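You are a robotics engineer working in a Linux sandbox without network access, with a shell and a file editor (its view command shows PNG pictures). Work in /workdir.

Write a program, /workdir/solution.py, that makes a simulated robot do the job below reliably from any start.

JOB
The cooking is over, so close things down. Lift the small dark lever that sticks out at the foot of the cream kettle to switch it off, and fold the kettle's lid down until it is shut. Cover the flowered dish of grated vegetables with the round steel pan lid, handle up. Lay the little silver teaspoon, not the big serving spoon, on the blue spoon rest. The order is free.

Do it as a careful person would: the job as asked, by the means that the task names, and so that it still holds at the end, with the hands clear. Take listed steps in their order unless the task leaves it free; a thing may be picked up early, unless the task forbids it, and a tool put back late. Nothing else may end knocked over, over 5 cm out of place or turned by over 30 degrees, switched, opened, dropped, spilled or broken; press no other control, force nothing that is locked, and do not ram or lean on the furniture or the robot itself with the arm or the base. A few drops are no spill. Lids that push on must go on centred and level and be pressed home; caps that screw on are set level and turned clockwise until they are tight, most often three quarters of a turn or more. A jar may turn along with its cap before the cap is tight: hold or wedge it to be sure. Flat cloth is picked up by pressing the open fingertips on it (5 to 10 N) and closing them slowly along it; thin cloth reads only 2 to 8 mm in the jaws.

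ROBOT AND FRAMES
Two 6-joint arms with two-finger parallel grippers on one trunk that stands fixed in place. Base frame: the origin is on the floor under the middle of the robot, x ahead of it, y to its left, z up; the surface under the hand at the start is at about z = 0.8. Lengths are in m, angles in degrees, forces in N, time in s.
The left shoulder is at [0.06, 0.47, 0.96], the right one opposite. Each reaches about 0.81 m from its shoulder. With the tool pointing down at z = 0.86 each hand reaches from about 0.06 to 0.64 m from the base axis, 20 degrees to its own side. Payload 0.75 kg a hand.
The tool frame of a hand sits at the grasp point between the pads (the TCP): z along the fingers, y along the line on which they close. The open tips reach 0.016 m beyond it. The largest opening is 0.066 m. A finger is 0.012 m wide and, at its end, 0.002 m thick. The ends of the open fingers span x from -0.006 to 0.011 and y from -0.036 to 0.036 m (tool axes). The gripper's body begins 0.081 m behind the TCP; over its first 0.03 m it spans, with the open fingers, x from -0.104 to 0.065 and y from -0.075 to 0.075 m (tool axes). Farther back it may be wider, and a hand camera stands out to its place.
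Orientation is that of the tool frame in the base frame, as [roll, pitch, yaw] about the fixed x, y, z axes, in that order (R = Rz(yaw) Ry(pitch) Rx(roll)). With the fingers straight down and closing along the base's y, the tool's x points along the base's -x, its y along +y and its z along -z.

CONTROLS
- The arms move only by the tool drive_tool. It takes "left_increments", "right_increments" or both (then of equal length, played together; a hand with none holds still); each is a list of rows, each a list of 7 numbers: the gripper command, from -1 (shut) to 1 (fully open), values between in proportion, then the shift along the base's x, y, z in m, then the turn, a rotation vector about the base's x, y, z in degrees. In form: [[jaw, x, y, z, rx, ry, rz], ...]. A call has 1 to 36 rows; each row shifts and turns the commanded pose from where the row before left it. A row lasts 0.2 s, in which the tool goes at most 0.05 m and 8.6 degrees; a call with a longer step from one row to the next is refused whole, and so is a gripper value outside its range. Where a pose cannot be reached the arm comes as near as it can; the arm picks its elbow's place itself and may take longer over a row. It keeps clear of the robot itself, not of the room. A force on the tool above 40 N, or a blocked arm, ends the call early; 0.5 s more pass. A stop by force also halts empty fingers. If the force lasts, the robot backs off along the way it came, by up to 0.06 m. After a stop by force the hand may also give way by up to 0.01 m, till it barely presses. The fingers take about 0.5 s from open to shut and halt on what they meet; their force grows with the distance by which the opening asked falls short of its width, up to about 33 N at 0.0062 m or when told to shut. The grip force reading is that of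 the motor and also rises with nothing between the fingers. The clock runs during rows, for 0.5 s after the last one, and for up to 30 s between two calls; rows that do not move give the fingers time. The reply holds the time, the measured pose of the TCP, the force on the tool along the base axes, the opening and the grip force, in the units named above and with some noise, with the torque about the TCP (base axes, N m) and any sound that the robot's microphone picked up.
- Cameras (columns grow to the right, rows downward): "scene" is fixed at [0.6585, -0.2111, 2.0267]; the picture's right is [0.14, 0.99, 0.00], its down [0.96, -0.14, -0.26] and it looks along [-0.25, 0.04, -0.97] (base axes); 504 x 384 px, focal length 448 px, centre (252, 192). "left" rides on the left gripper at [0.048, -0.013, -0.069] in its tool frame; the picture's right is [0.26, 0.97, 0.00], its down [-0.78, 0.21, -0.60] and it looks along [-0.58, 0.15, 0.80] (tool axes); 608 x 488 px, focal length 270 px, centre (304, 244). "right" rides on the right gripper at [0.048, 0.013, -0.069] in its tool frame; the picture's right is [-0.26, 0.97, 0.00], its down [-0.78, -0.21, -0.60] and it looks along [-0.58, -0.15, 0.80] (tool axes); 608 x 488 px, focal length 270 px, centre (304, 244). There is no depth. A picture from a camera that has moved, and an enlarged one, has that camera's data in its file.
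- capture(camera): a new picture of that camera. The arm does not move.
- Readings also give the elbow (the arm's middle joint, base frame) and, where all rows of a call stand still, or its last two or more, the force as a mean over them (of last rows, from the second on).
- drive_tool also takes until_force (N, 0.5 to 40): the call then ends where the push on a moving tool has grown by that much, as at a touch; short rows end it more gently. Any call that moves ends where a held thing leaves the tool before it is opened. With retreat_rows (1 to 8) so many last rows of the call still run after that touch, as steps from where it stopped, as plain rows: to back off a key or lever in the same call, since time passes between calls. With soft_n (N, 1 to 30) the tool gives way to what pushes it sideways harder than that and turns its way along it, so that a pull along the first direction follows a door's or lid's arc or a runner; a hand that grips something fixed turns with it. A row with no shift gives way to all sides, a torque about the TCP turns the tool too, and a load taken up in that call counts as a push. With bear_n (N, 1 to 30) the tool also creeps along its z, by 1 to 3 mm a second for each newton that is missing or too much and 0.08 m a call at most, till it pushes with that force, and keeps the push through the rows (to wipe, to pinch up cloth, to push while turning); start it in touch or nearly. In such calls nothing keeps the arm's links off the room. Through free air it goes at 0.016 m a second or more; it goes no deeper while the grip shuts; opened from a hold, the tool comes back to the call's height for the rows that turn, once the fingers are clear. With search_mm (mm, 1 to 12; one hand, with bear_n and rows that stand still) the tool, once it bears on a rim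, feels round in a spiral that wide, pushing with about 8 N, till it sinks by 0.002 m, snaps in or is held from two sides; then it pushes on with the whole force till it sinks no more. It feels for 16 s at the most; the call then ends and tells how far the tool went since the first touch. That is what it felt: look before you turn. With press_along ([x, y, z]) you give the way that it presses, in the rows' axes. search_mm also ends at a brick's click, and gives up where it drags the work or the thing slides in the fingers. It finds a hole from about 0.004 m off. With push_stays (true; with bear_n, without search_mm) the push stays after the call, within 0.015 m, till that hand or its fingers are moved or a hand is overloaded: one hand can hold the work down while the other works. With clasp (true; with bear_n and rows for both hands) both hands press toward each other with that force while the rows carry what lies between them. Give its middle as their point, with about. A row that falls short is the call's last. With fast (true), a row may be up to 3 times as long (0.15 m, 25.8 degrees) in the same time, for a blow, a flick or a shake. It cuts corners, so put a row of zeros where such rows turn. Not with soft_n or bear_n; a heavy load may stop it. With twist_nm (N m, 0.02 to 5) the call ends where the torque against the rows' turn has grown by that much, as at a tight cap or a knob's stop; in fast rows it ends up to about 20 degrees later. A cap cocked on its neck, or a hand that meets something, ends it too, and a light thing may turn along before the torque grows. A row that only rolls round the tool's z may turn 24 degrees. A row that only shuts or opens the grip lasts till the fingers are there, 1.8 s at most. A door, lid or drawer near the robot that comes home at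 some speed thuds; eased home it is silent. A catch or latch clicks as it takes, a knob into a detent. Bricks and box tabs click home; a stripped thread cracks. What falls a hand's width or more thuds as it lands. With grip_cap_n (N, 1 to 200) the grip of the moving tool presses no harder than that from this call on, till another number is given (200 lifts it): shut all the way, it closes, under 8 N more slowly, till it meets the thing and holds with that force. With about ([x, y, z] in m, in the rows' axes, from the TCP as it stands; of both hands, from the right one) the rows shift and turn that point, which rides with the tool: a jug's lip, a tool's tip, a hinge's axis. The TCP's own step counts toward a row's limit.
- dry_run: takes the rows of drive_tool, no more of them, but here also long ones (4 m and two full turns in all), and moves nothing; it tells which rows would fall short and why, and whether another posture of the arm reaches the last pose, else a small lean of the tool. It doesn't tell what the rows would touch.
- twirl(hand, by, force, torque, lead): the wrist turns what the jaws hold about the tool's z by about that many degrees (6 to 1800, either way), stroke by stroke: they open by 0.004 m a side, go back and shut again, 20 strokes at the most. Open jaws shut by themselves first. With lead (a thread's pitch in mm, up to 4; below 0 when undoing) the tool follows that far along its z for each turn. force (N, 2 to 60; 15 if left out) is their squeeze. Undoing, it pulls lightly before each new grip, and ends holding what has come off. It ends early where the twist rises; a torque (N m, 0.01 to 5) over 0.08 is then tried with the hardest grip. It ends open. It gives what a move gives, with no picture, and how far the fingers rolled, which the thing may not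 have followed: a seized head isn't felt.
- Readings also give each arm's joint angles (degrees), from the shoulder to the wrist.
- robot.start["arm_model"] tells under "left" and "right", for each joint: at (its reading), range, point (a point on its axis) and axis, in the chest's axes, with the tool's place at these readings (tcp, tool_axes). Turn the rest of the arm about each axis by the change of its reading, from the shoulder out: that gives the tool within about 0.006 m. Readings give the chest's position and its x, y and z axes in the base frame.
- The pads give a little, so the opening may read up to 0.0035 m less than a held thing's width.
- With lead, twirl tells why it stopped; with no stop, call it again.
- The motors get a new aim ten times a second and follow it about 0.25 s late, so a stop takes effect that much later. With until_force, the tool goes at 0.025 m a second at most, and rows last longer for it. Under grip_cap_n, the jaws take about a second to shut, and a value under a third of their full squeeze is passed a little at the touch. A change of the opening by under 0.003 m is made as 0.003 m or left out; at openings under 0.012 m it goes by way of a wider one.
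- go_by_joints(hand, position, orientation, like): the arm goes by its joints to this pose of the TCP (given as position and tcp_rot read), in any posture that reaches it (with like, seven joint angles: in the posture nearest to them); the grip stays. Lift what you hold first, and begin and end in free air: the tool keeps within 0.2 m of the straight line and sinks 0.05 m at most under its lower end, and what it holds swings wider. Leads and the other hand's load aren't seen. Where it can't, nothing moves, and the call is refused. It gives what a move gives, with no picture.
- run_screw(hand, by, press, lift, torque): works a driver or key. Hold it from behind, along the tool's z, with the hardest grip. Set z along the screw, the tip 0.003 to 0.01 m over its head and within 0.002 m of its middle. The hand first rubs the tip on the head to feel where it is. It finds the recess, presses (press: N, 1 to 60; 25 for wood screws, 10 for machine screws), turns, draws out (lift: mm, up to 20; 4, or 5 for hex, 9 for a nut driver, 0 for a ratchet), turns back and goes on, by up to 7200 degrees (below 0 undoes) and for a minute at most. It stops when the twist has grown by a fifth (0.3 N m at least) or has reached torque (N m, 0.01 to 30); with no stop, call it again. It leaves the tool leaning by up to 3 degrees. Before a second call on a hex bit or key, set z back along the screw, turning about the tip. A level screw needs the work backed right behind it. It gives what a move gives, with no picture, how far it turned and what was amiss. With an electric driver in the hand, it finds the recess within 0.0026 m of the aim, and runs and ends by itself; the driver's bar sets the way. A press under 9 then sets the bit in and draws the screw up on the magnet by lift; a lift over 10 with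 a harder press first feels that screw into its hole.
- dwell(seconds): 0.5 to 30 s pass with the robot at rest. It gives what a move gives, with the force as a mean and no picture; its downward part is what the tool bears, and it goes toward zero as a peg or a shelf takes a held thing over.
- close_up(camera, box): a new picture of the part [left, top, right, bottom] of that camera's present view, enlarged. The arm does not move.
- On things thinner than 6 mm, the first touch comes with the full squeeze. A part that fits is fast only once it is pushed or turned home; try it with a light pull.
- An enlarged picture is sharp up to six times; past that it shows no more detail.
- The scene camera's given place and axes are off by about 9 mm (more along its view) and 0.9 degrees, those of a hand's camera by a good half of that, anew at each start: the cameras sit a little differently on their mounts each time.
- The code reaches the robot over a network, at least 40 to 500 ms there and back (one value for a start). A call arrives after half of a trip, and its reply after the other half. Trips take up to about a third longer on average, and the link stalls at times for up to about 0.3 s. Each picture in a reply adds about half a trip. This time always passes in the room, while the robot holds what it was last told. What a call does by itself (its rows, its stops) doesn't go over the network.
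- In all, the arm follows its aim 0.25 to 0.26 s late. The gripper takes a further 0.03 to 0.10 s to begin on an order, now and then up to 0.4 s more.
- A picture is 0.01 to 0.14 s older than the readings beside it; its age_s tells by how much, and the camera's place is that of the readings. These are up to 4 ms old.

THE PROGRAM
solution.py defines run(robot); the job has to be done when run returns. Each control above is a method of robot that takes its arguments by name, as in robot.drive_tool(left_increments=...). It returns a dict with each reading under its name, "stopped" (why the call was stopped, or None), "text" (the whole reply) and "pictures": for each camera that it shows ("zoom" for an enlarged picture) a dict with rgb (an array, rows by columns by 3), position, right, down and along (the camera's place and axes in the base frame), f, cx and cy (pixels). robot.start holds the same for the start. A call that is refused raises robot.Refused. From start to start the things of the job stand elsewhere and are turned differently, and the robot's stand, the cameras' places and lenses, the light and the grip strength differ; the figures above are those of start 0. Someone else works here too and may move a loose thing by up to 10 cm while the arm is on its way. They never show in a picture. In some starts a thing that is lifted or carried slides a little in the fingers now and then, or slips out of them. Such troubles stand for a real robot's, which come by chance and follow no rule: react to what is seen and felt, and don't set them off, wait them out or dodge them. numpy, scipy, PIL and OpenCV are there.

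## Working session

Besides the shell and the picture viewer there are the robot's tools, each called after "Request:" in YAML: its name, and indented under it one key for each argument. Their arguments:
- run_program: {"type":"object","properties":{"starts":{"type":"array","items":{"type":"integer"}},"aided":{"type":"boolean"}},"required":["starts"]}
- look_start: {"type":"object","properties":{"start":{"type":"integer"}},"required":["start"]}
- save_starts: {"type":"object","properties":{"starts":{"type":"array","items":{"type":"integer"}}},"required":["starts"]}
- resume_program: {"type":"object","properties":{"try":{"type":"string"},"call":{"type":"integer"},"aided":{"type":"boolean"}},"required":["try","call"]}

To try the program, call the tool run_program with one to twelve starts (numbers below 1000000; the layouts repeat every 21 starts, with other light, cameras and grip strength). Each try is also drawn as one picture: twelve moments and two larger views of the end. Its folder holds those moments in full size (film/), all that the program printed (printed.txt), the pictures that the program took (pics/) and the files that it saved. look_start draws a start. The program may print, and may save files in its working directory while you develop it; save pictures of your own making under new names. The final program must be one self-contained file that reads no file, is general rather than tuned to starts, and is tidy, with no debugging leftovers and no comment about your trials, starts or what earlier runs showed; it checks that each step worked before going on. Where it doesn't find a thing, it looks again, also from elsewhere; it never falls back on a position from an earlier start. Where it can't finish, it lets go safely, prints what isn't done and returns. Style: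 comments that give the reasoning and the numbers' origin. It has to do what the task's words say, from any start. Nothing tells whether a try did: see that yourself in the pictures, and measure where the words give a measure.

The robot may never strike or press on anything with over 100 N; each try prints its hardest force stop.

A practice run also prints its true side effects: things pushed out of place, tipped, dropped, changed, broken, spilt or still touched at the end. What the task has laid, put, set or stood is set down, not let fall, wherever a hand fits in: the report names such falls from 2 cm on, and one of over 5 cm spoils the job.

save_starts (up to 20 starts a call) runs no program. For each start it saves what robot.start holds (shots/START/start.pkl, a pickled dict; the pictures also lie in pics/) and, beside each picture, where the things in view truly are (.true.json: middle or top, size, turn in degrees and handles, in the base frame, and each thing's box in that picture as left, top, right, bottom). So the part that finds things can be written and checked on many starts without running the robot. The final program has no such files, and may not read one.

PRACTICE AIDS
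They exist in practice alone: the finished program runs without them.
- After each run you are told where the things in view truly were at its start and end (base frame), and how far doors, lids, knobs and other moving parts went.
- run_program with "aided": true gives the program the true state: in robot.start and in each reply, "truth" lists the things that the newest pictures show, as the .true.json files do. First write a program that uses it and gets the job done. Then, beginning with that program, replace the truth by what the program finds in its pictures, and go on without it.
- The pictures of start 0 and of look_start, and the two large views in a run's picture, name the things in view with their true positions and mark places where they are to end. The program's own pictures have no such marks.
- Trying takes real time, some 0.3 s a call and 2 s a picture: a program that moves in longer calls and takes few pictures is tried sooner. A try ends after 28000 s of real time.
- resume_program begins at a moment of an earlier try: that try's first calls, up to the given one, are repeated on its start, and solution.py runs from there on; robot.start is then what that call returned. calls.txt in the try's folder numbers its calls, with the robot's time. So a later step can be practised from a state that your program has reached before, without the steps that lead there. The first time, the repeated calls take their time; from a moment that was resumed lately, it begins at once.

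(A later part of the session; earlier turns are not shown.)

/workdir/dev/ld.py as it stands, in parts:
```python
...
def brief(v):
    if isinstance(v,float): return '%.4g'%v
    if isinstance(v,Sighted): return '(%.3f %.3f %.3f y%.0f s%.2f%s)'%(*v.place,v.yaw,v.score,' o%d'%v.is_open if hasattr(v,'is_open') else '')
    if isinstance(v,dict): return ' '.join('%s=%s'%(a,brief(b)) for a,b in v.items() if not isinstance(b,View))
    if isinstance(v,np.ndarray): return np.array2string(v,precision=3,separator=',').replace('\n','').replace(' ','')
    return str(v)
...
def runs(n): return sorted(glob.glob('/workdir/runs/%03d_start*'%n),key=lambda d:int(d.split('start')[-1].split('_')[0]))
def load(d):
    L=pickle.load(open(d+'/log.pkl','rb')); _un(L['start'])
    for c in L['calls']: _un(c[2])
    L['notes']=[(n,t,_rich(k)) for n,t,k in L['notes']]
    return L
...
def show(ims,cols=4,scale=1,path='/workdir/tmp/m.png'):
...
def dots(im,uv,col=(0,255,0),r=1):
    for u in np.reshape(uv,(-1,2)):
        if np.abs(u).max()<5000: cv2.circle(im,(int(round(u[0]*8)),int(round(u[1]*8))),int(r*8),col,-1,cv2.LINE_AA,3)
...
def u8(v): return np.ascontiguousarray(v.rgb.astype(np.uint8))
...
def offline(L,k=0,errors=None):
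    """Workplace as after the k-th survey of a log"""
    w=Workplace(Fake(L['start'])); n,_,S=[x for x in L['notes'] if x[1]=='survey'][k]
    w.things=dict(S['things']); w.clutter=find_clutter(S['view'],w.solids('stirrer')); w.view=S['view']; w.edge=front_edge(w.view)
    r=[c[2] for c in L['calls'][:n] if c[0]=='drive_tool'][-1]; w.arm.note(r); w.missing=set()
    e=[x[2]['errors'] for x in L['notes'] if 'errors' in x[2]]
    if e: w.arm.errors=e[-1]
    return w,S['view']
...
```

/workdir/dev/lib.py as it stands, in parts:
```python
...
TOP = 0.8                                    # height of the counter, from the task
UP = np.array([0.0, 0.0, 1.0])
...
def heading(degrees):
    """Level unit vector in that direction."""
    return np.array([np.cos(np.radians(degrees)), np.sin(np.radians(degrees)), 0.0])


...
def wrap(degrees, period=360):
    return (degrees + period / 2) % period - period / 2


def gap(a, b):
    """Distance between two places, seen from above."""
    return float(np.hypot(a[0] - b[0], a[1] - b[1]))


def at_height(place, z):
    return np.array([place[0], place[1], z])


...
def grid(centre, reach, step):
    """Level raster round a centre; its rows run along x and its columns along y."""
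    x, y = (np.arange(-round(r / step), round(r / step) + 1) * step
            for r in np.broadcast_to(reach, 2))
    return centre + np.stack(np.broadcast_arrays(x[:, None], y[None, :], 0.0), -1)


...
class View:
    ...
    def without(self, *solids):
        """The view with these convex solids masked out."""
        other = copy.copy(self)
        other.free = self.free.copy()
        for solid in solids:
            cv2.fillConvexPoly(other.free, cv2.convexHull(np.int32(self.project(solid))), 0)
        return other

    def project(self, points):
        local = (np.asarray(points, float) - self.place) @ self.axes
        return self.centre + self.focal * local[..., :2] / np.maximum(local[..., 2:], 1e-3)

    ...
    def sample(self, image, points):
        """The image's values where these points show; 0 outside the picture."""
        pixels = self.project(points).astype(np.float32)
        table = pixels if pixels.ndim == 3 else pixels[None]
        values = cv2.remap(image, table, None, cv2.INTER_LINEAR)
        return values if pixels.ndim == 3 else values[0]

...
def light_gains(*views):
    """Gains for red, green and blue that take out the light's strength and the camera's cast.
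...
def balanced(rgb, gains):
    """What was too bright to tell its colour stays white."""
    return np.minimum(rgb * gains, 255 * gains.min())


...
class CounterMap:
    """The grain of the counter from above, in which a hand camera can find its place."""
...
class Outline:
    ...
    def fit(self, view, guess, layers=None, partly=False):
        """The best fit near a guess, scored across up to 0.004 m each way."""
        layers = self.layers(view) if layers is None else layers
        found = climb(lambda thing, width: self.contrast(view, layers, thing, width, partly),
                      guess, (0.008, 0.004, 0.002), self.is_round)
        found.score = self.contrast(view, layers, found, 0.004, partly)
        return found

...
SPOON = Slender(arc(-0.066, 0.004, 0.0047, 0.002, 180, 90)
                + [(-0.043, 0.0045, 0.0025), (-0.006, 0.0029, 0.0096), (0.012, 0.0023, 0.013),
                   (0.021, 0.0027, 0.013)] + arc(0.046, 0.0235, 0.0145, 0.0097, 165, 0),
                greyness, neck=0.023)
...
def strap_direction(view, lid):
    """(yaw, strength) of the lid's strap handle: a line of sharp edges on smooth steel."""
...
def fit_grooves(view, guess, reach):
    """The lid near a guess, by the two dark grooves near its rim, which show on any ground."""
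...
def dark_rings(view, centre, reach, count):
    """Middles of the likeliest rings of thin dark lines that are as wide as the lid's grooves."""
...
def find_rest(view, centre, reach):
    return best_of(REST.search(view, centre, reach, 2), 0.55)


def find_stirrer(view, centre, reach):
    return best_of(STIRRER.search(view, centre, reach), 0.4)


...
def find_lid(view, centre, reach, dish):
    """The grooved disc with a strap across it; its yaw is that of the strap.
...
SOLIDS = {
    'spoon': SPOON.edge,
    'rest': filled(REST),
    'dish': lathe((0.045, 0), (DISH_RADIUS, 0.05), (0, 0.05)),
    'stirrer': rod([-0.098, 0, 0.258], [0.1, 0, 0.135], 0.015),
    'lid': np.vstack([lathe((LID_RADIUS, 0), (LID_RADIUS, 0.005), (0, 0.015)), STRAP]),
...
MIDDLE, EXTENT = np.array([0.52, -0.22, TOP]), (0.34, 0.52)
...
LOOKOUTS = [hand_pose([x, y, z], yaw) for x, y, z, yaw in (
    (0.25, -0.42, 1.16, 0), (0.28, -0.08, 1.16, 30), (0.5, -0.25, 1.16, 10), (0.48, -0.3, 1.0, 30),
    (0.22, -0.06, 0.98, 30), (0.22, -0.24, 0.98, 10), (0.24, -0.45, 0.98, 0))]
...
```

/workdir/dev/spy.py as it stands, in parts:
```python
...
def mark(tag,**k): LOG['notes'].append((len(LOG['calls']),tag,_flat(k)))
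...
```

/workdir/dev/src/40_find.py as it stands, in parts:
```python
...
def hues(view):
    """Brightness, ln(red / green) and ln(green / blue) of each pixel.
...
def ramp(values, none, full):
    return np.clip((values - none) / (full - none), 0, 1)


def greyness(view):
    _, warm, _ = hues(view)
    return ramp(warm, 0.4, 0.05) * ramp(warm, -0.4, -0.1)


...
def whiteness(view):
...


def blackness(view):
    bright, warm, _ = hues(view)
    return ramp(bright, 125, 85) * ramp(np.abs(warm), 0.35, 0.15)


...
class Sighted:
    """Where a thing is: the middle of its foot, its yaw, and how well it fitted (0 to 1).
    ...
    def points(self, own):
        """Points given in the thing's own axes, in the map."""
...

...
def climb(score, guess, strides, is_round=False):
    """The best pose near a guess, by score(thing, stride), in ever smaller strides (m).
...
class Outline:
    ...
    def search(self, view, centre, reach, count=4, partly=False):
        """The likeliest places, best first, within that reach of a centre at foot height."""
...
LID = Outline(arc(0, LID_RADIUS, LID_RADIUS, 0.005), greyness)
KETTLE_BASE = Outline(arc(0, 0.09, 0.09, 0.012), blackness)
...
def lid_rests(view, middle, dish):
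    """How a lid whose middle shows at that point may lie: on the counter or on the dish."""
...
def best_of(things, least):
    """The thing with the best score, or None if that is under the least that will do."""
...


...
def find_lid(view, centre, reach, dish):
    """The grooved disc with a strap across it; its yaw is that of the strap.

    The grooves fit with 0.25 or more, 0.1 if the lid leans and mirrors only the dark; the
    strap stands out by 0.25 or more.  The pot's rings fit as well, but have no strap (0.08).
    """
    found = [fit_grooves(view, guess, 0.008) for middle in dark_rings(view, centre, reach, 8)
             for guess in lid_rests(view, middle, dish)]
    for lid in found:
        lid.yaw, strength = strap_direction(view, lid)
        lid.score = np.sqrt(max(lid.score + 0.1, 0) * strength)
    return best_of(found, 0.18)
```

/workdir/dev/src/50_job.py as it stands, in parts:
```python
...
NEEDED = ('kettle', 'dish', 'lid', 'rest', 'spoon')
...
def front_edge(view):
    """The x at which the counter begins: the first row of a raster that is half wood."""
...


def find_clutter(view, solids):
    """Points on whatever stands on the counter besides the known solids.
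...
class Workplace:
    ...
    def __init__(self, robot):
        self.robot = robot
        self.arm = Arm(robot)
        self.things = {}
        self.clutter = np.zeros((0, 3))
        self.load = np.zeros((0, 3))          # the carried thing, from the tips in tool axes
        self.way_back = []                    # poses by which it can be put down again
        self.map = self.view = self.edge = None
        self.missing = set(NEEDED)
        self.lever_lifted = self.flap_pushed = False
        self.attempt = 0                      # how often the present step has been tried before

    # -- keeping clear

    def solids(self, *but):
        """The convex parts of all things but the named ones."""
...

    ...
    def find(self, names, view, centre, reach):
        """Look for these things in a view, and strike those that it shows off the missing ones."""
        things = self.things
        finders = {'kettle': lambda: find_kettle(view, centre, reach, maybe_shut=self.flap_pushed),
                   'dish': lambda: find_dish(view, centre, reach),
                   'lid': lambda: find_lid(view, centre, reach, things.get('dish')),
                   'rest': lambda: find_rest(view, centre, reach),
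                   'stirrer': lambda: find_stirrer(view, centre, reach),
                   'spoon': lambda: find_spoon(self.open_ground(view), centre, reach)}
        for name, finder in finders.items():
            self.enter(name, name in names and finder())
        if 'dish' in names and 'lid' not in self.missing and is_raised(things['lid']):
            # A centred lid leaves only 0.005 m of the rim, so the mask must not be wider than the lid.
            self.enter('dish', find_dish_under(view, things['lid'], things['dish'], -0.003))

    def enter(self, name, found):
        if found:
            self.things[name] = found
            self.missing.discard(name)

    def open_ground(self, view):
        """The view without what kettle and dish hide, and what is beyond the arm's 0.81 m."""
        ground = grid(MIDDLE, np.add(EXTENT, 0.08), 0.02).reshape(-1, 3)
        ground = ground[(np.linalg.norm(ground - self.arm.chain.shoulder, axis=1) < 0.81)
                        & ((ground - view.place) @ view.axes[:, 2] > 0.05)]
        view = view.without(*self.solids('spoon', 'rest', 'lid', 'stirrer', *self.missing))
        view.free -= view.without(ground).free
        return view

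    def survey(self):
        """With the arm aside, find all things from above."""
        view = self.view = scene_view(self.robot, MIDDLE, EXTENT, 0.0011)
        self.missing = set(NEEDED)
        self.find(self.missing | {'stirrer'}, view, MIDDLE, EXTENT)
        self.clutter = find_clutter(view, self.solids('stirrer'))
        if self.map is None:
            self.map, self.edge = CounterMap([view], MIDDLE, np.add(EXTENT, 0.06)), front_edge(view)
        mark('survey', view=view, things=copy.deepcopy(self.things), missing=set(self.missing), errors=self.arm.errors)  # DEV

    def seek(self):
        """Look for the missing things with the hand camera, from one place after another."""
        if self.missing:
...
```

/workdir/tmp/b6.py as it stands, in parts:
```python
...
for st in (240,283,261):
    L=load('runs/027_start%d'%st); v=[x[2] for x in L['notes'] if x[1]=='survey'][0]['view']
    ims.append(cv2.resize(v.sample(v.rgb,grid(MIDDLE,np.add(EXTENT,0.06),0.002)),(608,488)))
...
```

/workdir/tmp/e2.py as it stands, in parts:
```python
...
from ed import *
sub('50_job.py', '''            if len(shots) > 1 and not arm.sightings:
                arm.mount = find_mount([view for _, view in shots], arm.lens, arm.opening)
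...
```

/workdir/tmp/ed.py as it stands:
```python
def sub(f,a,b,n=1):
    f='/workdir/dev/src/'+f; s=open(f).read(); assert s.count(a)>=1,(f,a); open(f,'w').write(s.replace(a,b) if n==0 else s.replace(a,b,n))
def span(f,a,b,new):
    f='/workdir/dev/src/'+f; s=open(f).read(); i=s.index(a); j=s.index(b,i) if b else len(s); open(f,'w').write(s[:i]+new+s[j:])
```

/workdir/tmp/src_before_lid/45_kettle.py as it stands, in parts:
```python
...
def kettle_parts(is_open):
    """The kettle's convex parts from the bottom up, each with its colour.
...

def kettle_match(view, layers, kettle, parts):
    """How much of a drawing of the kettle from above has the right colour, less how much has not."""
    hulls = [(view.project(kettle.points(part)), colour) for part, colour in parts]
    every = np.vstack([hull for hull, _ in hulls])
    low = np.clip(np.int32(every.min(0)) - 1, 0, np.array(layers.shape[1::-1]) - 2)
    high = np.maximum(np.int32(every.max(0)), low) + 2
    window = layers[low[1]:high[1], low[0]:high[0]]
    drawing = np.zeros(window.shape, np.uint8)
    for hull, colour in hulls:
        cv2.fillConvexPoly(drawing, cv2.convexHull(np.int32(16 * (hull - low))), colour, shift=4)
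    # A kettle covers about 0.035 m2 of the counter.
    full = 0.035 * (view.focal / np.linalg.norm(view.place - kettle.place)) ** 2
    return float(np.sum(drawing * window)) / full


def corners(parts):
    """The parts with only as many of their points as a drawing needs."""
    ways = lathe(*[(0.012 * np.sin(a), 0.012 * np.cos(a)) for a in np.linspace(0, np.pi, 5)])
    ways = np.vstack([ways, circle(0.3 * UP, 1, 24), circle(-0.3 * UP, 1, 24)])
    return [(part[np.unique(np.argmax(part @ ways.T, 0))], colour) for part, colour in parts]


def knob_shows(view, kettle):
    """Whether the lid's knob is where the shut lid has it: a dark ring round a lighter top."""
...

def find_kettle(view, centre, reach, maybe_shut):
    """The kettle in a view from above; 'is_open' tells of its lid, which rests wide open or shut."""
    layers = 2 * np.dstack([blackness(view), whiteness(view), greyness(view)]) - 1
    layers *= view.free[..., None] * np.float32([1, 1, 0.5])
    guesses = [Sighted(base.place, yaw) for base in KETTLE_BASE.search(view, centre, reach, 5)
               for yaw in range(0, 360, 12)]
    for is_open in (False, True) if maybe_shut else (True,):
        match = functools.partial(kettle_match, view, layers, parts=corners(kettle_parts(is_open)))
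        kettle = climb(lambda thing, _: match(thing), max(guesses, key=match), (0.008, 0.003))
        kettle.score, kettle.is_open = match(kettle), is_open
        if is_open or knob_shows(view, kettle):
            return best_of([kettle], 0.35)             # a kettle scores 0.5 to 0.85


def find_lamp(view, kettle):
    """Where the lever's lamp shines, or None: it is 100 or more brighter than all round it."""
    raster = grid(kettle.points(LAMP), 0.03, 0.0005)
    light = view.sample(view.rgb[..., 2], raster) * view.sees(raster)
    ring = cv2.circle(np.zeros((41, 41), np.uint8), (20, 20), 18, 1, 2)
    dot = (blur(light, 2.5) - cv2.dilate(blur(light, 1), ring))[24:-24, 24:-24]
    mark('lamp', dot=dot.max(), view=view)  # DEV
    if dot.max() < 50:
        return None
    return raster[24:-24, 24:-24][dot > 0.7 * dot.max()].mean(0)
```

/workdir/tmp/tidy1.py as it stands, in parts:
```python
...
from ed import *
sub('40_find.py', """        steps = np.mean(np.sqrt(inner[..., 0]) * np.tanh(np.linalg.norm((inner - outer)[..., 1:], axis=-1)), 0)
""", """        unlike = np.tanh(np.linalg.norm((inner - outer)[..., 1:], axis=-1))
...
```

View /workdir/tmp/m.png

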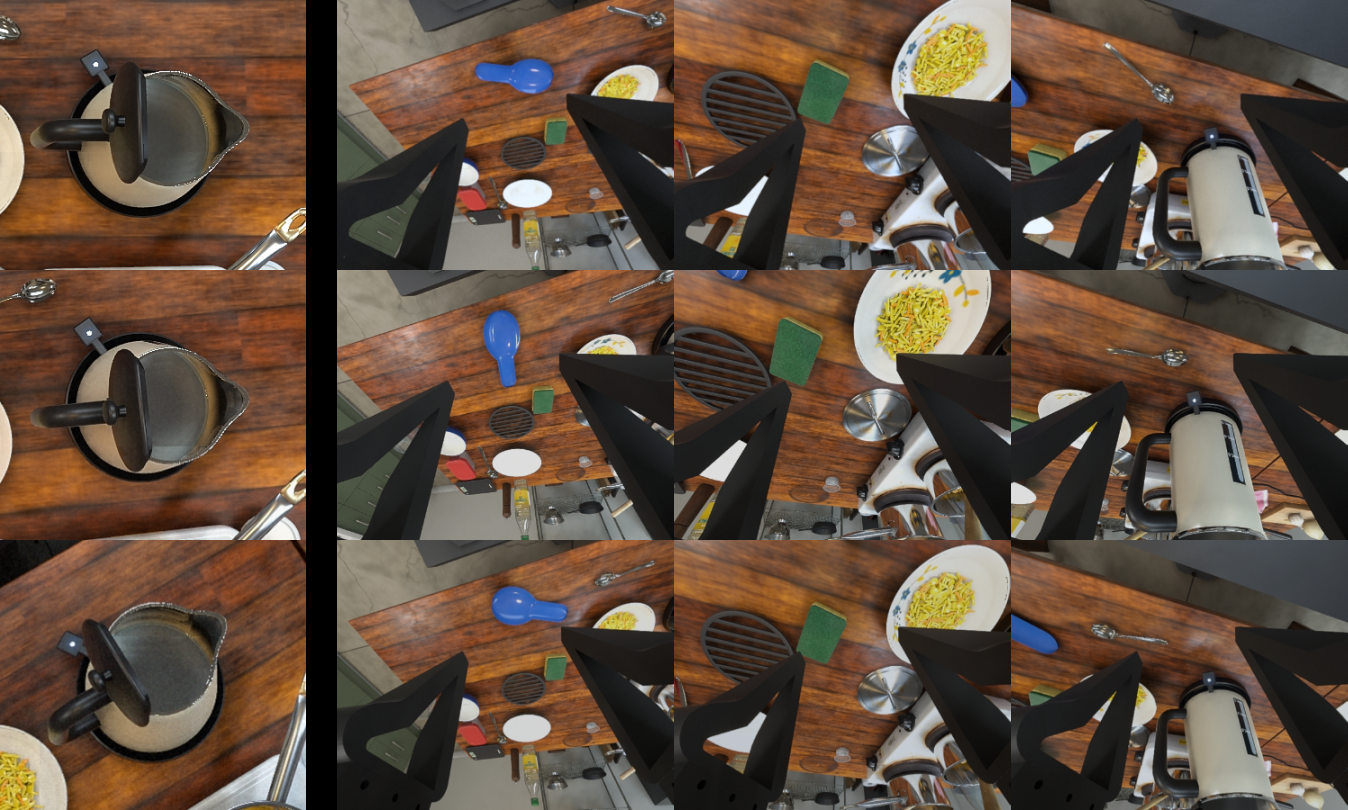

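```bash
cd /workdir; cat > tmp/e3.py <<'EOF'
import sys; sys.path.insert(0,'tmp')
from ed import *
sub('40_find.py', '''    bright, warm, _ = hues(view)
    return ramp(bright, 125, 85) * ramp(np.abs(warm), 0.35, 0.15)
''', '''    """Black plastic mirrors the counter, which makes it as warm as 0.2."""
    bright, warm, _ = hues(view)
    return ramp(bright, 125, 85) * ramp(np.abs(warm), 0.35, 0.2)
''')
span('45_kettle.py', 'def kettle_match(', 'def corners(', '''def kettle_match(view, layers, kettle, parts):
    """For black, cream and grey: the pixels of the kettle's drawing, and the layer's sum over them."""
    hulls = [(view.project(kettle.points(part)), colour) for part, colour in parts]
    every = np.vstack([hull for hull, _ in hulls])
    low = np.clip(np.int32(every.min(0)) - 1, 0, np.array(layers.shape[1::-1]) - 2)
    high = np.maximum(np.int32(every.max(0)), low) + 2
    window = layers[low[1]:high[1], low[0]:high[0]]
    drawing = np.zeros(window.shape, np.uint8)
    for hull, colour in hulls:
        cv2.fillConvexPoly(drawing, cv2.convexHull(np.int32(16 * (hull - low))), colour, shift=4)
    return np.array(cv2.sumElems(drawing)[:3]), np.array(cv2.sumElems(drawing * window)[:3])


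''')
span('45_kettle.py', 'def find_kettle(', 'def find_lamp(', '''def find_kettle(view, centre, reach, maybe_shut):
    """The kettle; 'is_open' tells of its lid, which rests wide open or shut.

    A pixel counts for a pose if it has the drawing's colour, and against it if not.
    """
    layers = (2 * np.dstack([blackness(view), whiteness(view), greyness(view)]) - 1) * view.free[..., None]
    guesses = [Sighted(base.place, yaw) for base in KETTLE_BASE.search(view, centre, reach, 5)
               for yaw in range(0, 360, 12)]
    for is_open in (False, True) if maybe_shut else (True,):
        parts = corners(kettle_parts(is_open))

        def match(kettle, _=None):
            pixel = np.linalg.norm(view.place - kettle.place) / view.focal
            return kettle_match(view, layers, kettle, parts)[1] @ [1, 1, 0.5] * pixel ** 2 / 0.035

        kettle = climb(match, max(guesses, key=match), (0.008, 0.003))
        drawn, sums = kettle_match(view, layers, kettle, parts)
        mark('kettle', shares=sums / np.maximum(drawn, 1), drawn=drawn)  # DEV
        kettle.score, kettle.is_open = min(sums[:2] / np.maximum(drawn[:2], 1)), is_open
        if is_open or knob_shows(view, kettle):
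            return best_of([kettle], -1)


''')
EOF
python3 tmp/e3.py; dev/build.sh dev/t_0.py; cat > tmp/k2.py <<'EOF'
import sys; sys.path.insert(0,'dev')
from ld import *
import multiprocessing as mp
def f(d):
    M=[]; lib.mark=lambda t,**k: M.append(k) if t=='kettle' else 0
    L=load(d); S=[x[2] for x in L['notes'] if x[1]=='survey'][0]; v=S['view']; K0=S['things']['kettle']
    K=find_kettle(v,MIDDLE,EXTENT,False); out='%s above %s d%d y%d |'%(d[-3:],M[-1]['shares'].round(2),1000*gap(K.place,K0.place),wrap(K.yaw-K0.yaw))
    K0=K
    K=find_kettle(v.without(*[K0.points(p*[1.2,1.2,1]) for p,_ in kettle_parts(True)]),MIDDLE,EXTENT,False); out+=' masked %.2f |'%K.score
    for x in L['notes']:
        if x[1]=='look':
            pose=LOOKOUTS[x[2]['i']]
            K=find_kettle(x[2]['view'],at_height(pose,TOP)+0.08*heading(pose[5]),0.25,False)
            out+=' L%d %.2f d%d y%d'%(x[2]['i'],K.score,1000*gap(K.place,K0.place),wrap(K.yaw-K0.yaw))
    return out
with mp.Pool(2) as p:
    for o in p.map(f,runs(27)): print(o)
EOF
time python3 tmp/k2.py
```

```text
1910 solution.py
111 above [0.68 0.9  0.69] d0 y0 | masked -0.67 | L0 0.07 d666 y-163 L3 -0.13 d265 y174 L4 0.73 d5 y0 L5 0.00 d445 y-42 L6 0.41 d663 y-33
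209 above [0.78 0.96 0.71] d0 y0 | masked -0.97 | L0 -0.45 d673 y-163 L3 0.08 d246 y125 L4 0.71 d7 y-1 L5 -0.98 d369 y24 L6 -0.99 d671 y-38
222 above [0.64 0.85 0.6 ] d0 y0 | masked -0.84 | L0 0.05 d663 y-165 L3 -0.04 d587 y-104 L4 0.63 d9 y-4 L5 0.00 d444 y-44 L6 0.31 d659 y-37
240 above [0.77 0.95 0.55] d0 y0 | masked -0.92 | L0 -1.00 d613 y76 L3 -0.03 d590 y-94 L4 0.66 d6 y-2 L5 0.00 d489 y-42 L6 -0.24 d670 y-43
244 above [0.77 0.83 0.7 ] d0 y0 | masked -0.67 | L0 -0.09 d678 y-162 L3 -0.05 d586 y-101 L4 0.70 d5 y0 L5 0.00 d461 y-41 L6 0.30 d668 y-39
250 above [0.5  0.78 0.75] d0 y0 | masked -0.95 | L0 -0.31 d789 y-167 L3 0.04 d220 y-8 L4 0.78 d2 y-1 L5 -0.85 d331 y27 L6 -0.61 d739 y131
261 above [0.75 0.88 0.69] d0 y0 | masked -0.80 | L0 -0.98 d612 y76 L3 -0.05 d605 y-96 L4 0.49 d8 y-3 L5 0.00 d497 y-43 L6 0.00 d641 y-135
266 above [0.71 0.92 0.76] d0 y0 | masked -0.73 | L0 0.11 d679 y-162 L3 0.03 d264 y176 L4 0.77 d7 y0 L5 0.00 d458 y157 L6 -0.09 d644 y-43
278 above [0.75 0.83 0.76] d0 y0 | masked -0.74 | L0 -0.32 d691 y-26 L3 -0.00 d577 y-97 L4 0.69 d4 y0 L5 0.00 d448 y-39 L6 -0.55 d645 y-45
280 above [0.78 0.95 0.94] d0 y0 | masked -0.47 | L0 -0.03 d677 y-161 L3 -0.03 d584 y-98 L4 0.69 d8 y0 L5 0.00 d468 y-42 L6 0.00 d644 y-43
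283 above [0.76 0.95 0.57] d0 y0 | masked -0.73 | L0 -0.53 d627 y-165 L3 0.02 d239 y167 L4 0.49 d7 y-1 L5 -0.80 d338 y23 L6 0.00 d591 y-42
297 above [0.68 0.94 0.9 ] d0 y0 | masked -0.90 | L0 -0.89 d578 y167 L3 0.01 d262 y102 L4 0.59 d9 y-1 L5 -0.10 d331 y-4 L6 0.00 d558 y-142
real	0m35.691s
user	1m6.839s
sys	0m1.099s
```

```bash
cd /workdir; cat > tmp/e4.py <<'EOF'
import sys; sys.path.insert(0,'tmp')
from ed import *
span('45_kettle.py', 'def kettle_match(', 'def corners(', '''def colour_sums(view, layers, kettle, parts):
    """For black, cream and grey: the pixels of the kettle's drawing, and that layer's sum over them."""
    hulls = [(view.project(kettle.points(part)), colour) for part, colour in parts]
    every = np.vstack([hull for hull, _ in hulls])
    low = np.clip(np.int32(every.min(0)) - 1, 0, np.array(layers.shape[1::-1]) - 2)
    high = np.maximum(np.int32(every.max(0)), low) + 2
    window = layers[low[1]:high[1], low[0]:high[0]]
    drawing = np.zeros(window.shape, np.uint8)
    for hull, colour in hulls:
        cv2.fillConvexPoly(drawing, cv2.convexHull(np.int32(16 * (hull - low))), colour, shift=4)
    return np.array(cv2.sumElems(drawing)[:3]), np.array(cv2.sumElems(drawing * window)[:3])


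def kettle_match(view, layers, parts, kettle, _stride=None):
    """The area that has the drawing's colour less that which has not, against a kettle's 0.035 m2."""
    pixel = np.linalg.norm(view.place - kettle.place) / view.focal
    return colour_sums(view, layers, kettle, parts)[1] @ [1, 1, 0.5] * pixel ** 2 / 0.035


''')
span('45_kettle.py', 'def find_kettle(', 'def find_lamp(', '''def find_kettle(view, centre, reach, maybe_shut):
    """The kettle; 'is_open' tells of its lid, which rests wide open or shut.

    Its black and its cream parts must both fit.  The worse of the two scores 0.5 or more on
    the kettle, and 0.1 at most on anything else on the counter.
    """
    layers = (2 * np.dstack([blackness(view), whiteness(view), greyness(view)]) - 1) * view.free[..., None]
    guesses = [Sighted(base.place, yaw) for base in KETTLE_BASE.search(view, centre, reach, 5)
               for yaw in range(0, 360, 12)]
    for is_open in (False, True) if maybe_shut else (True,):
        parts = corners(kettle_parts(is_open))
        match = functools.partial(kettle_match, view, layers, parts)
        kettle = climb(match, max(guesses, key=match), (0.008, 0.003))
        drawn, sums = colour_sums(view, layers, kettle, parts)
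        kettle.score, kettle.is_open = min(sums[:2] / np.maximum(drawn[:2], 1)), is_open
        if is_open or knob_shows(view, kettle):
            return best_of([kettle], 0.25)


''')
sub('50_job.py', '''                   'lid': lambda: find_lid(view, centre, reach, things.get('dish')),
                   'rest': lambda: find_rest(view, centre, reach),
                   'stirrer': lambda: find_stirrer(view, centre, reach),
''', '''                   'stirrer': lambda: find_stirrer(view, centre, reach),
                   'lid': lambda: find_lid(self.under_stirrer(view), centre, reach, things.get('dish')),
                   'rest': lambda: find_rest(view, centre, reach),
''')
sub('50_job.py', '''        if found:
            self.things[name] = found
            self.missing.discard(name)
''', '''        # Before the counter's edge there are only the floor and the robot's table.
        if found and found.place[0] > self.edge - 0.01:
            self.things[name] = found
            self.missing.discard(name)

    def under_stirrer(self, view):
        """The view without the wooden spoon, whose handle reaches out over the lid."""
        stirrer = self.things.get('stirrer')
        return view.without(stirrer.points(SOLIDS['stirrer'] * [1, 0.7, 1])) if stirrer else view
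''')
sub('50_job.py', '''        self.missing = set(NEEDED)
        self.find(self.missing | {'stirrer'}, view, MIDDLE, EXTENT)
        self.clutter = find_clutter(view, self.solids('stirrer'))
        if self.map is None:
            self.map, self.edge = CounterMap([view], MIDDLE, np.add(EXTENT, 0.06)), front_edge(view)
''', '''        if self.map is None:
            self.map, self.edge = CounterMap([view], MIDDLE, np.add(EXTENT, 0.06)), front_edge(view)
        self.missing = set(NEEDED)
        self.find(self.missing | {'stirrer'}, view, MIDDLE, EXTENT)
        self.clutter = find_clutter(view, self.solids('stirrer'))
''')
EOF
python3 tmp/e4.py; dev/build.sh dev/t_0.py; cat > tmp/k3.py <<'EOF'
import sys; sys.path.insert(0,'dev')
from ld import *
import multiprocessing as mp
def f(d):
    L=load(d); w,v=offline(L,0); T=dict(w.things)
    out=d[-3:]+' edge %.3f lid %.2f'%(w.edge,T['lid'].score)
    l=find_lid(w.under_stirrer(v),MIDDLE,EXTENT,T['dish']); out+=' -> %s |'%(l and '%.2f d%d y%d'%(l.score,1000*gap(l.place,T['lid'].place),wrap(l.yaw-T['lid'].yaw,180)))
    for x in L['notes']:
        if x[1]=='look':
            pose=LOOKOUTS[x[2]['i']]; out+=' L%d:'%x[2]['i']
            for n in ('dish','lid','rest','spoon'):
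                w.things=dict(T); w.missing={n}
                w.find({n},x[2]['view'],at_height(pose,TOP)+0.08*heading(pose[5]),0.25)
                if not w.missing: t=w.things[n]; out+=' %s%.2f/%d'%(n[0],t.score,1000*gap(t.place,T[n].place))
    return out
with mp.Pool(2) as p:
    for o in p.map(f,runs(27)): print(o)
EOF
time python3 tmp/k3.py
```

```text
1918 solution.py
111 edge 0.220 lid 0.41 -> 0.44 d0 y0 | L0: r0.83/1 L3: L4: s0.83/0 L5: d0.81/1 r0.59/5 s0.59/3 L6: r0.75/5
209 edge 0.250 lid 0.47 -> 0.47 d0 y0 | L0: r0.79/1 L3: d0.88/1 l0.19/1 L4: s0.81/0 L5: d0.82/0 r0.57/8 s0.48/0 L6: r0.73/2
222 edge 0.232 lid 0.47 -> 0.47 d0 y0 | L0: r0.85/1 L3: l0.24/0 L4: s0.79/0 L5: d0.77/2 L6: r0.56/1
240 edge 0.232 lid 0.61 -> 0.63 d0 y0 | L0: r0.70/0 L3: L4: d0.65/0 r0.93/0 s0.64/1 L5: d0.69/0 r0.94/0 L6:
244 edge 0.232 lid 0.38 -> 0.43 d0 y0 | L0: r0.90/1 L3: L4: d0.57/2 s0.82/1 L5: d0.68/2 r0.77/1 L6:
250 edge 0.217 lid 0.41 -> 0.42 d0 y-2 | L0: r0.79/1 L3: d0.68/2 l0.30/1 L4: s0.81/1 L5: d0.86/1 L6: r0.86/0
261 edge 0.232 lid 0.44 -> 0.45 d0 y0 | L0: r0.85/2 L3: L4: d0.72/0 r0.94/0 s0.64/0 L5: r0.93/1 L6:
266 edge 0.232 lid 0.35 -> 0.37 d0 y0 | L0: r0.87/2 L3: d0.76/1 l0.20/0 L4: s0.81/0 L5: d0.81/2 r0.81/0 L6:
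278 edge 0.220 lid 0.26 -> 0.39 d0 y0 | L0: r0.83/2 L3: L4: s0.84/1 L5: d0.75/1 s0.80/0 L6: r0.83/2
280 edge 0.241 lid 0.32 -> 0.38 d0 y0 | L0: r0.74/4 L3: L4: d0.58/1 s0.82/2 L5: d0.70/3 r0.70/1 L6:
283 edge 0.244 lid 0.46 -> 0.48 d0 y0 | L0: r0.87/0 s0.64/2 L3: d0.92/1 l0.31/0 L4: s0.84/0 L5: d0.85/0 s0.77/0 L6: r0.93/1
297 edge 0.289 lid 0.33 -> None | L0: r0.72/2 s0.74/2 L3: d0.91/0 s0.44/383 L4: s0.81/0 L5: d0.85/1 s0.73/1 L6: r0.63/0
real	1m52.076s
user	3m32.968s
sys	0m2.394s
```

```bash
cd /workdir; cat > tmp/k4.py <<'EOF'
import sys; sys.path.insert(0,'dev')
from ld import *
ims=[]
for st in (297,280,278):
    L=load('runs/027_start%d'%st); w,v=offline(L,0); lid=w.things['lid']; m=w.under_stirrer(v)
    g=grid(lid.place+0.005*UP,0.11,0.0006)
    ims.append(v.sample(v.rgb*(0.5+0.5*m.free[...,None]),g))
    print(st,[(fit_grooves(x,lid,0.004).score,strap_direction(x,lid)) for x in (v,m)],[round(1000*gap(c,lid.place)) for c in dark_rings(m,MIDDLE,EXTENT,8)],[round(1000*gap(c,lid.place)) for c in dark_rings(v,MIDDLE,EXTENT,8)])
L=load('runs/027_start297'); w,v=offline(L,0)
x=[x for x in L['notes'] if x[1]=='look' and x[2]['i']==3][0]; pose=LOOKOUTS[3]; w.missing={'spoon'}
w.find({'spoon'},x[2]['view'],at_height(pose,TOP)+0.08*heading(pose[5]),0.25); im=u8(x[2]['view']); dots(im,x[2]['view'].project(w.things['spoon'].points(SPOON.edge))); ims.append(cv2.resize(im,(456,366)))
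show(ims,2,1.2)
EOF
python3 tmp/k4.py
```

```text
297 [(np.float64(0.20341030756632486), (np.int64(41), np.float64(0.35808671012757315))), (np.float64(0.25367338517132926), (np.int64(41), np.float64(0.5813688717547576)))] [269, 192, 170, 178, 151, 307, 307, 330] [269, 170, 192, 151, 173, 142, 8, 307]
280 [(np.float64(0.20972453753153483), (np.int64(42), np.float64(0.33595630706302704))), (np.float64(0.23180430543188954), (np.int64(42), np.float64(0.43313986915628144)))] [279, 163, 150, 306, 306, 7, 250, 176] [149, 279, 151, 306, 169, 7, 306, 176]
278 [(np.float64(0.2396973927815755), (np.int64(39), np.float64(0.20545650663829984))), (np.float64(0.2825954755147298), (np.int64(39), np.float64(0.4046880184918985)))] [14, 207, 324, 314, 299, 171, 335, 146] [205, 13, 324, 314, 299, 215, 171, 335]
```

View /workdir/tmp/m.png

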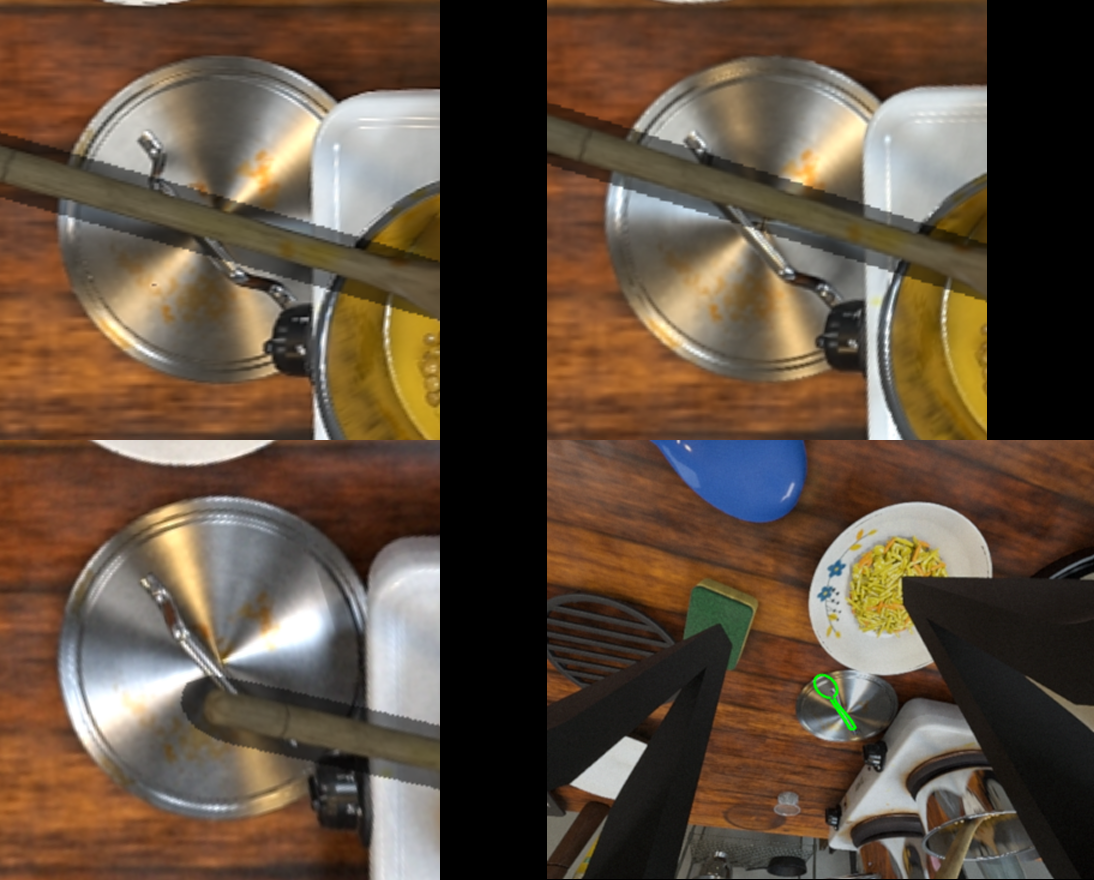

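```bash
cd /workdir; cat > tmp/e5.py <<'EOF'
import sys; sys.path.insert(0,'tmp')
from ed import *
sub('40_find.py', '''    found = [fit_grooves(view, guess, 0.008) for middle in dark_rings(view, centre, reach, 8)
             for guess in lid_rests(view, middle, dish)]
''', '''    # On the counter its outline leads to it best, on the white dish only its grooves do.
    middles = [disc.place + 0.005 * UP for disc in LID.search(view, centre, reach)]
    middles += dark_rings(view, centre, reach, 8)
    found = [fit_grooves(view, guess, 0.008) for middle in middles for guess in lid_rests(view, middle, dish)]
''')
sub('50_job.py', '''        """The view without what kettle and dish hide, and what is beyond the arm's 0.81 m."""''', '''        """The view without what kettle, dish and lid hide, and what is beyond the arm's 0.81 m."""''')
sub('50_job.py', """self.solids('spoon', 'rest', 'lid', 'stirrer', *self.missing))""", """self.solids('spoon', 'rest', 'stirrer', *self.missing))""")
EOF
python3 tmp/e5.py; dev/build.sh dev/t_0.py; cat > tmp/k5.py <<'EOF'
import sys; sys.path.insert(0,'dev')
from ld import *
import multiprocessing as mp
def cands(v,c,r,dish,true):
    A=[d.place+0.005*UP for d in LID.search(v,c,r)]; B=list(dark_rings(v,c,r,8)); res=[]
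    for i,m in enumerate(A+B):
        for g in lid_rests(v,m,dish):
            l=fit_grooves(v,g,0.008); y,s=strap_direction(v,l); res.append((i,gap(l.place,true.place),np.sqrt(max(l.score+0.1,0)*s),l.score,s))
    t=[x for x in res if x[1]<0.006]; fl=[x for x in res if x[1]>0.02]
    bt=max(t,key=lambda x:x[2]) if t else (0,0,0,0,0); bf=max(fl,key=lambda x:x[2])
    return '%s T%.2f(%.2f,%.2f) F%.2f(%.2f,%.2f)@%d'%(sorted({x[0] for x in t}),*bt[2:],*bf[2:],1000*bf[1])
def f(d):
    L=load(d); w,v=offline(L,0); T=dict(w.things)
    if '027' not in d: v.rgb=balanced(v.rgb,light_gains(v))
    out=d[-3:]+' '+cands(w.under_stirrer(v),MIDDLE,EXTENT,T['dish'],T['lid'])
    for x in L['notes']:
        if x[1]=='look' and x[2]['i']==3:
            pose=LOOKOUTS[3]; out+=' | L3 '+cands(w.under_stirrer(x[2]['view']),at_height(pose,TOP)+0.08*heading(pose[5]),0.25,T['dish'],T['lid'])
    if '027' not in d:
        w,v=offline(L,-1); v.rgb=balanced(v.rgb,light_gains(v)); out+=' | end '+cands(w.under_stirrer(v),MIDDLE,EXTENT,T['dish'],w.things['lid'])
        k=find_kettle(v,MIDDLE,EXTENT,True); out+=' kettle %s'%brief(k)[-9:]
    return out
with mp.Pool(2) as p:
    for o in p.map(f,runs(27)+runs(21)): print(o)
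EOF
time python3 tmp/k5.py
```

```text
1920 solution.py
111 [0, 6] T0.44(0.42,0.36) F0.10(0.06,0.06)@198 | L3 [0] T0.15(-0.03,0.29) F0.05(0.03,0.02)@240
209 [0, 4] T0.50(0.58,0.37) F0.13(-0.01,0.18)@305 | L3 [0, 4] T0.23(0.07,0.31) F0.07(-0.04,0.07)@210
222 [0, 4] T0.49(0.51,0.39) F0.11(-0.02,0.14)@607 | L3 [0, 9] T0.24(0.10,0.29) F0.10(0.05,0.07)@236
240 [0, 4] T0.65(0.70,0.52) F0.20(0.12,0.18)@322 | L3 [0] T0.33(0.20,0.36) F0.14(-0.01,0.22)@327
244 [0, 4] T0.43(0.35,0.42) F0.10(-0.05,0.20)@305 | L3 [0] T0.15(-0.01,0.25) F0.09(-0.03,0.12)@333
250 [0, 4] T0.42(0.49,0.30) F0.11(0.06,0.08)@220 | L3 [0, 4] T0.31(0.14,0.40) F0.06(-0.06,0.09)@323
261 [0, 4] T0.46(0.51,0.35) F0.10(0.10,0.05)@211 | L3 [0] T0.20(0.14,0.16) F0.11(-0.02,0.15)@319
266 [0, 7] T0.37(0.30,0.34) F0.06(0.00,0.04)@195 | L3 [0, 9] T0.21(0.03,0.34) F0.17(0.07,0.17)@243
278 [0, 4] T0.41(0.31,0.40) F0.13(0.01,0.15)@297 | L3 [0] T0.10(-0.05,0.19) F0.05(-0.00,0.03)@219
280 [0, 9] T0.38(0.23,0.44) F0.08(0.03,0.04)@146 | L3 [0] T0.24(0.08,0.32) F0.10(-0.01,0.11)@331
283 [0, 4] T0.48(0.49,0.39) F0.10(0.05,0.07)@324 | L3 [0, 4] T0.31(0.21,0.31) F0.20(0.04,0.28)@166
297 [0] T0.46(0.26,0.58) F0.11(-0.01,0.12)@205 | L3 [0, 4] T0.12(-0.02,0.20) F0.08(-0.04,0.11)@203
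105 [0, 9] T0.41(0.38,0.34) F0.18(0.04,0.23)@315 | end [1, 3, 4] T0.47(0.47,0.39) F0.17(0.00,0.29)@247 kettle s0.70 o0)
106 [0, 4] T0.46(0.54,0.34) F0.09(-0.00,0.07)@199 | end [1, 4] T0.50(0.58,0.37) F0.08(-0.03,0.10)@371 kettle s0.54 o0)
107 [0, 4] T0.47(0.48,0.38) F0.11(0.08,0.07)@213 | end [0, 1, 4] T0.57(0.65,0.44) F0.10(0.17,0.04)@335 kettle s0.81 o0)
108 [0, 4] T0.47(0.43,0.42) F0.11(-0.00,0.13)@223 | end [1, 2, 4] T0.60(0.72,0.43) F0.09(0.00,0.08)@355 kettle s0.76 o0)
109 [0, 7] T0.47(0.46,0.39) F0.08(-0.01,0.07)@190 | end [0, 4] T0.52(0.51,0.44) F0.08(-0.01,0.08)@333 kettle s0.68 o0)
110 [0, 4] T0.53(0.59,0.41) F0.11(-0.02,0.15)@321 | end [0, 2, 4] T0.51(0.54,0.41) F0.11(-0.01,0.13)@391 kettle s0.67 o0)
111 [0, 6] T0.44(0.41,0.37) F0.10(0.05,0.06)@198 | end [1, 2, 4] T0.60(0.70,0.45) F0.09(0.07,0.05)@353 kettle s0.54 o0)
112 [1, 4] T0.52(0.53,0.43) F0.11(0.00,0.13)@300 | end [1, 2, 4] T0.55(0.56,0.45) F0.12(-0.06,0.38)@230 kettle s0.68 o0)
113 [0, 4] T0.49(0.47,0.42) F0.08(-0.04,0.11)@297 | end [1, 2, 4] T0.50(0.49,0.42) F0.09(-0.07,0.32)@228 kettle s0.72 o0)
114 [1, 5] T0.42(0.36,0.39) F0.13(-0.04,0.27)@262 | end [2, 3, 4] T0.57(0.65,0.43) F0.06(-0.00,0.04)@276 kettle s0.67 o0)
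115 [0, 4] T0.63(0.63,0.54) F0.12(-0.00,0.16)@320 | end [0, 1, 4] T0.56(0.56,0.47) F0.13(-0.03,0.23)@226 kettle s0.71 o0)
real	1m18.193s
user	2m24.338s
sys	0m4.266s
```

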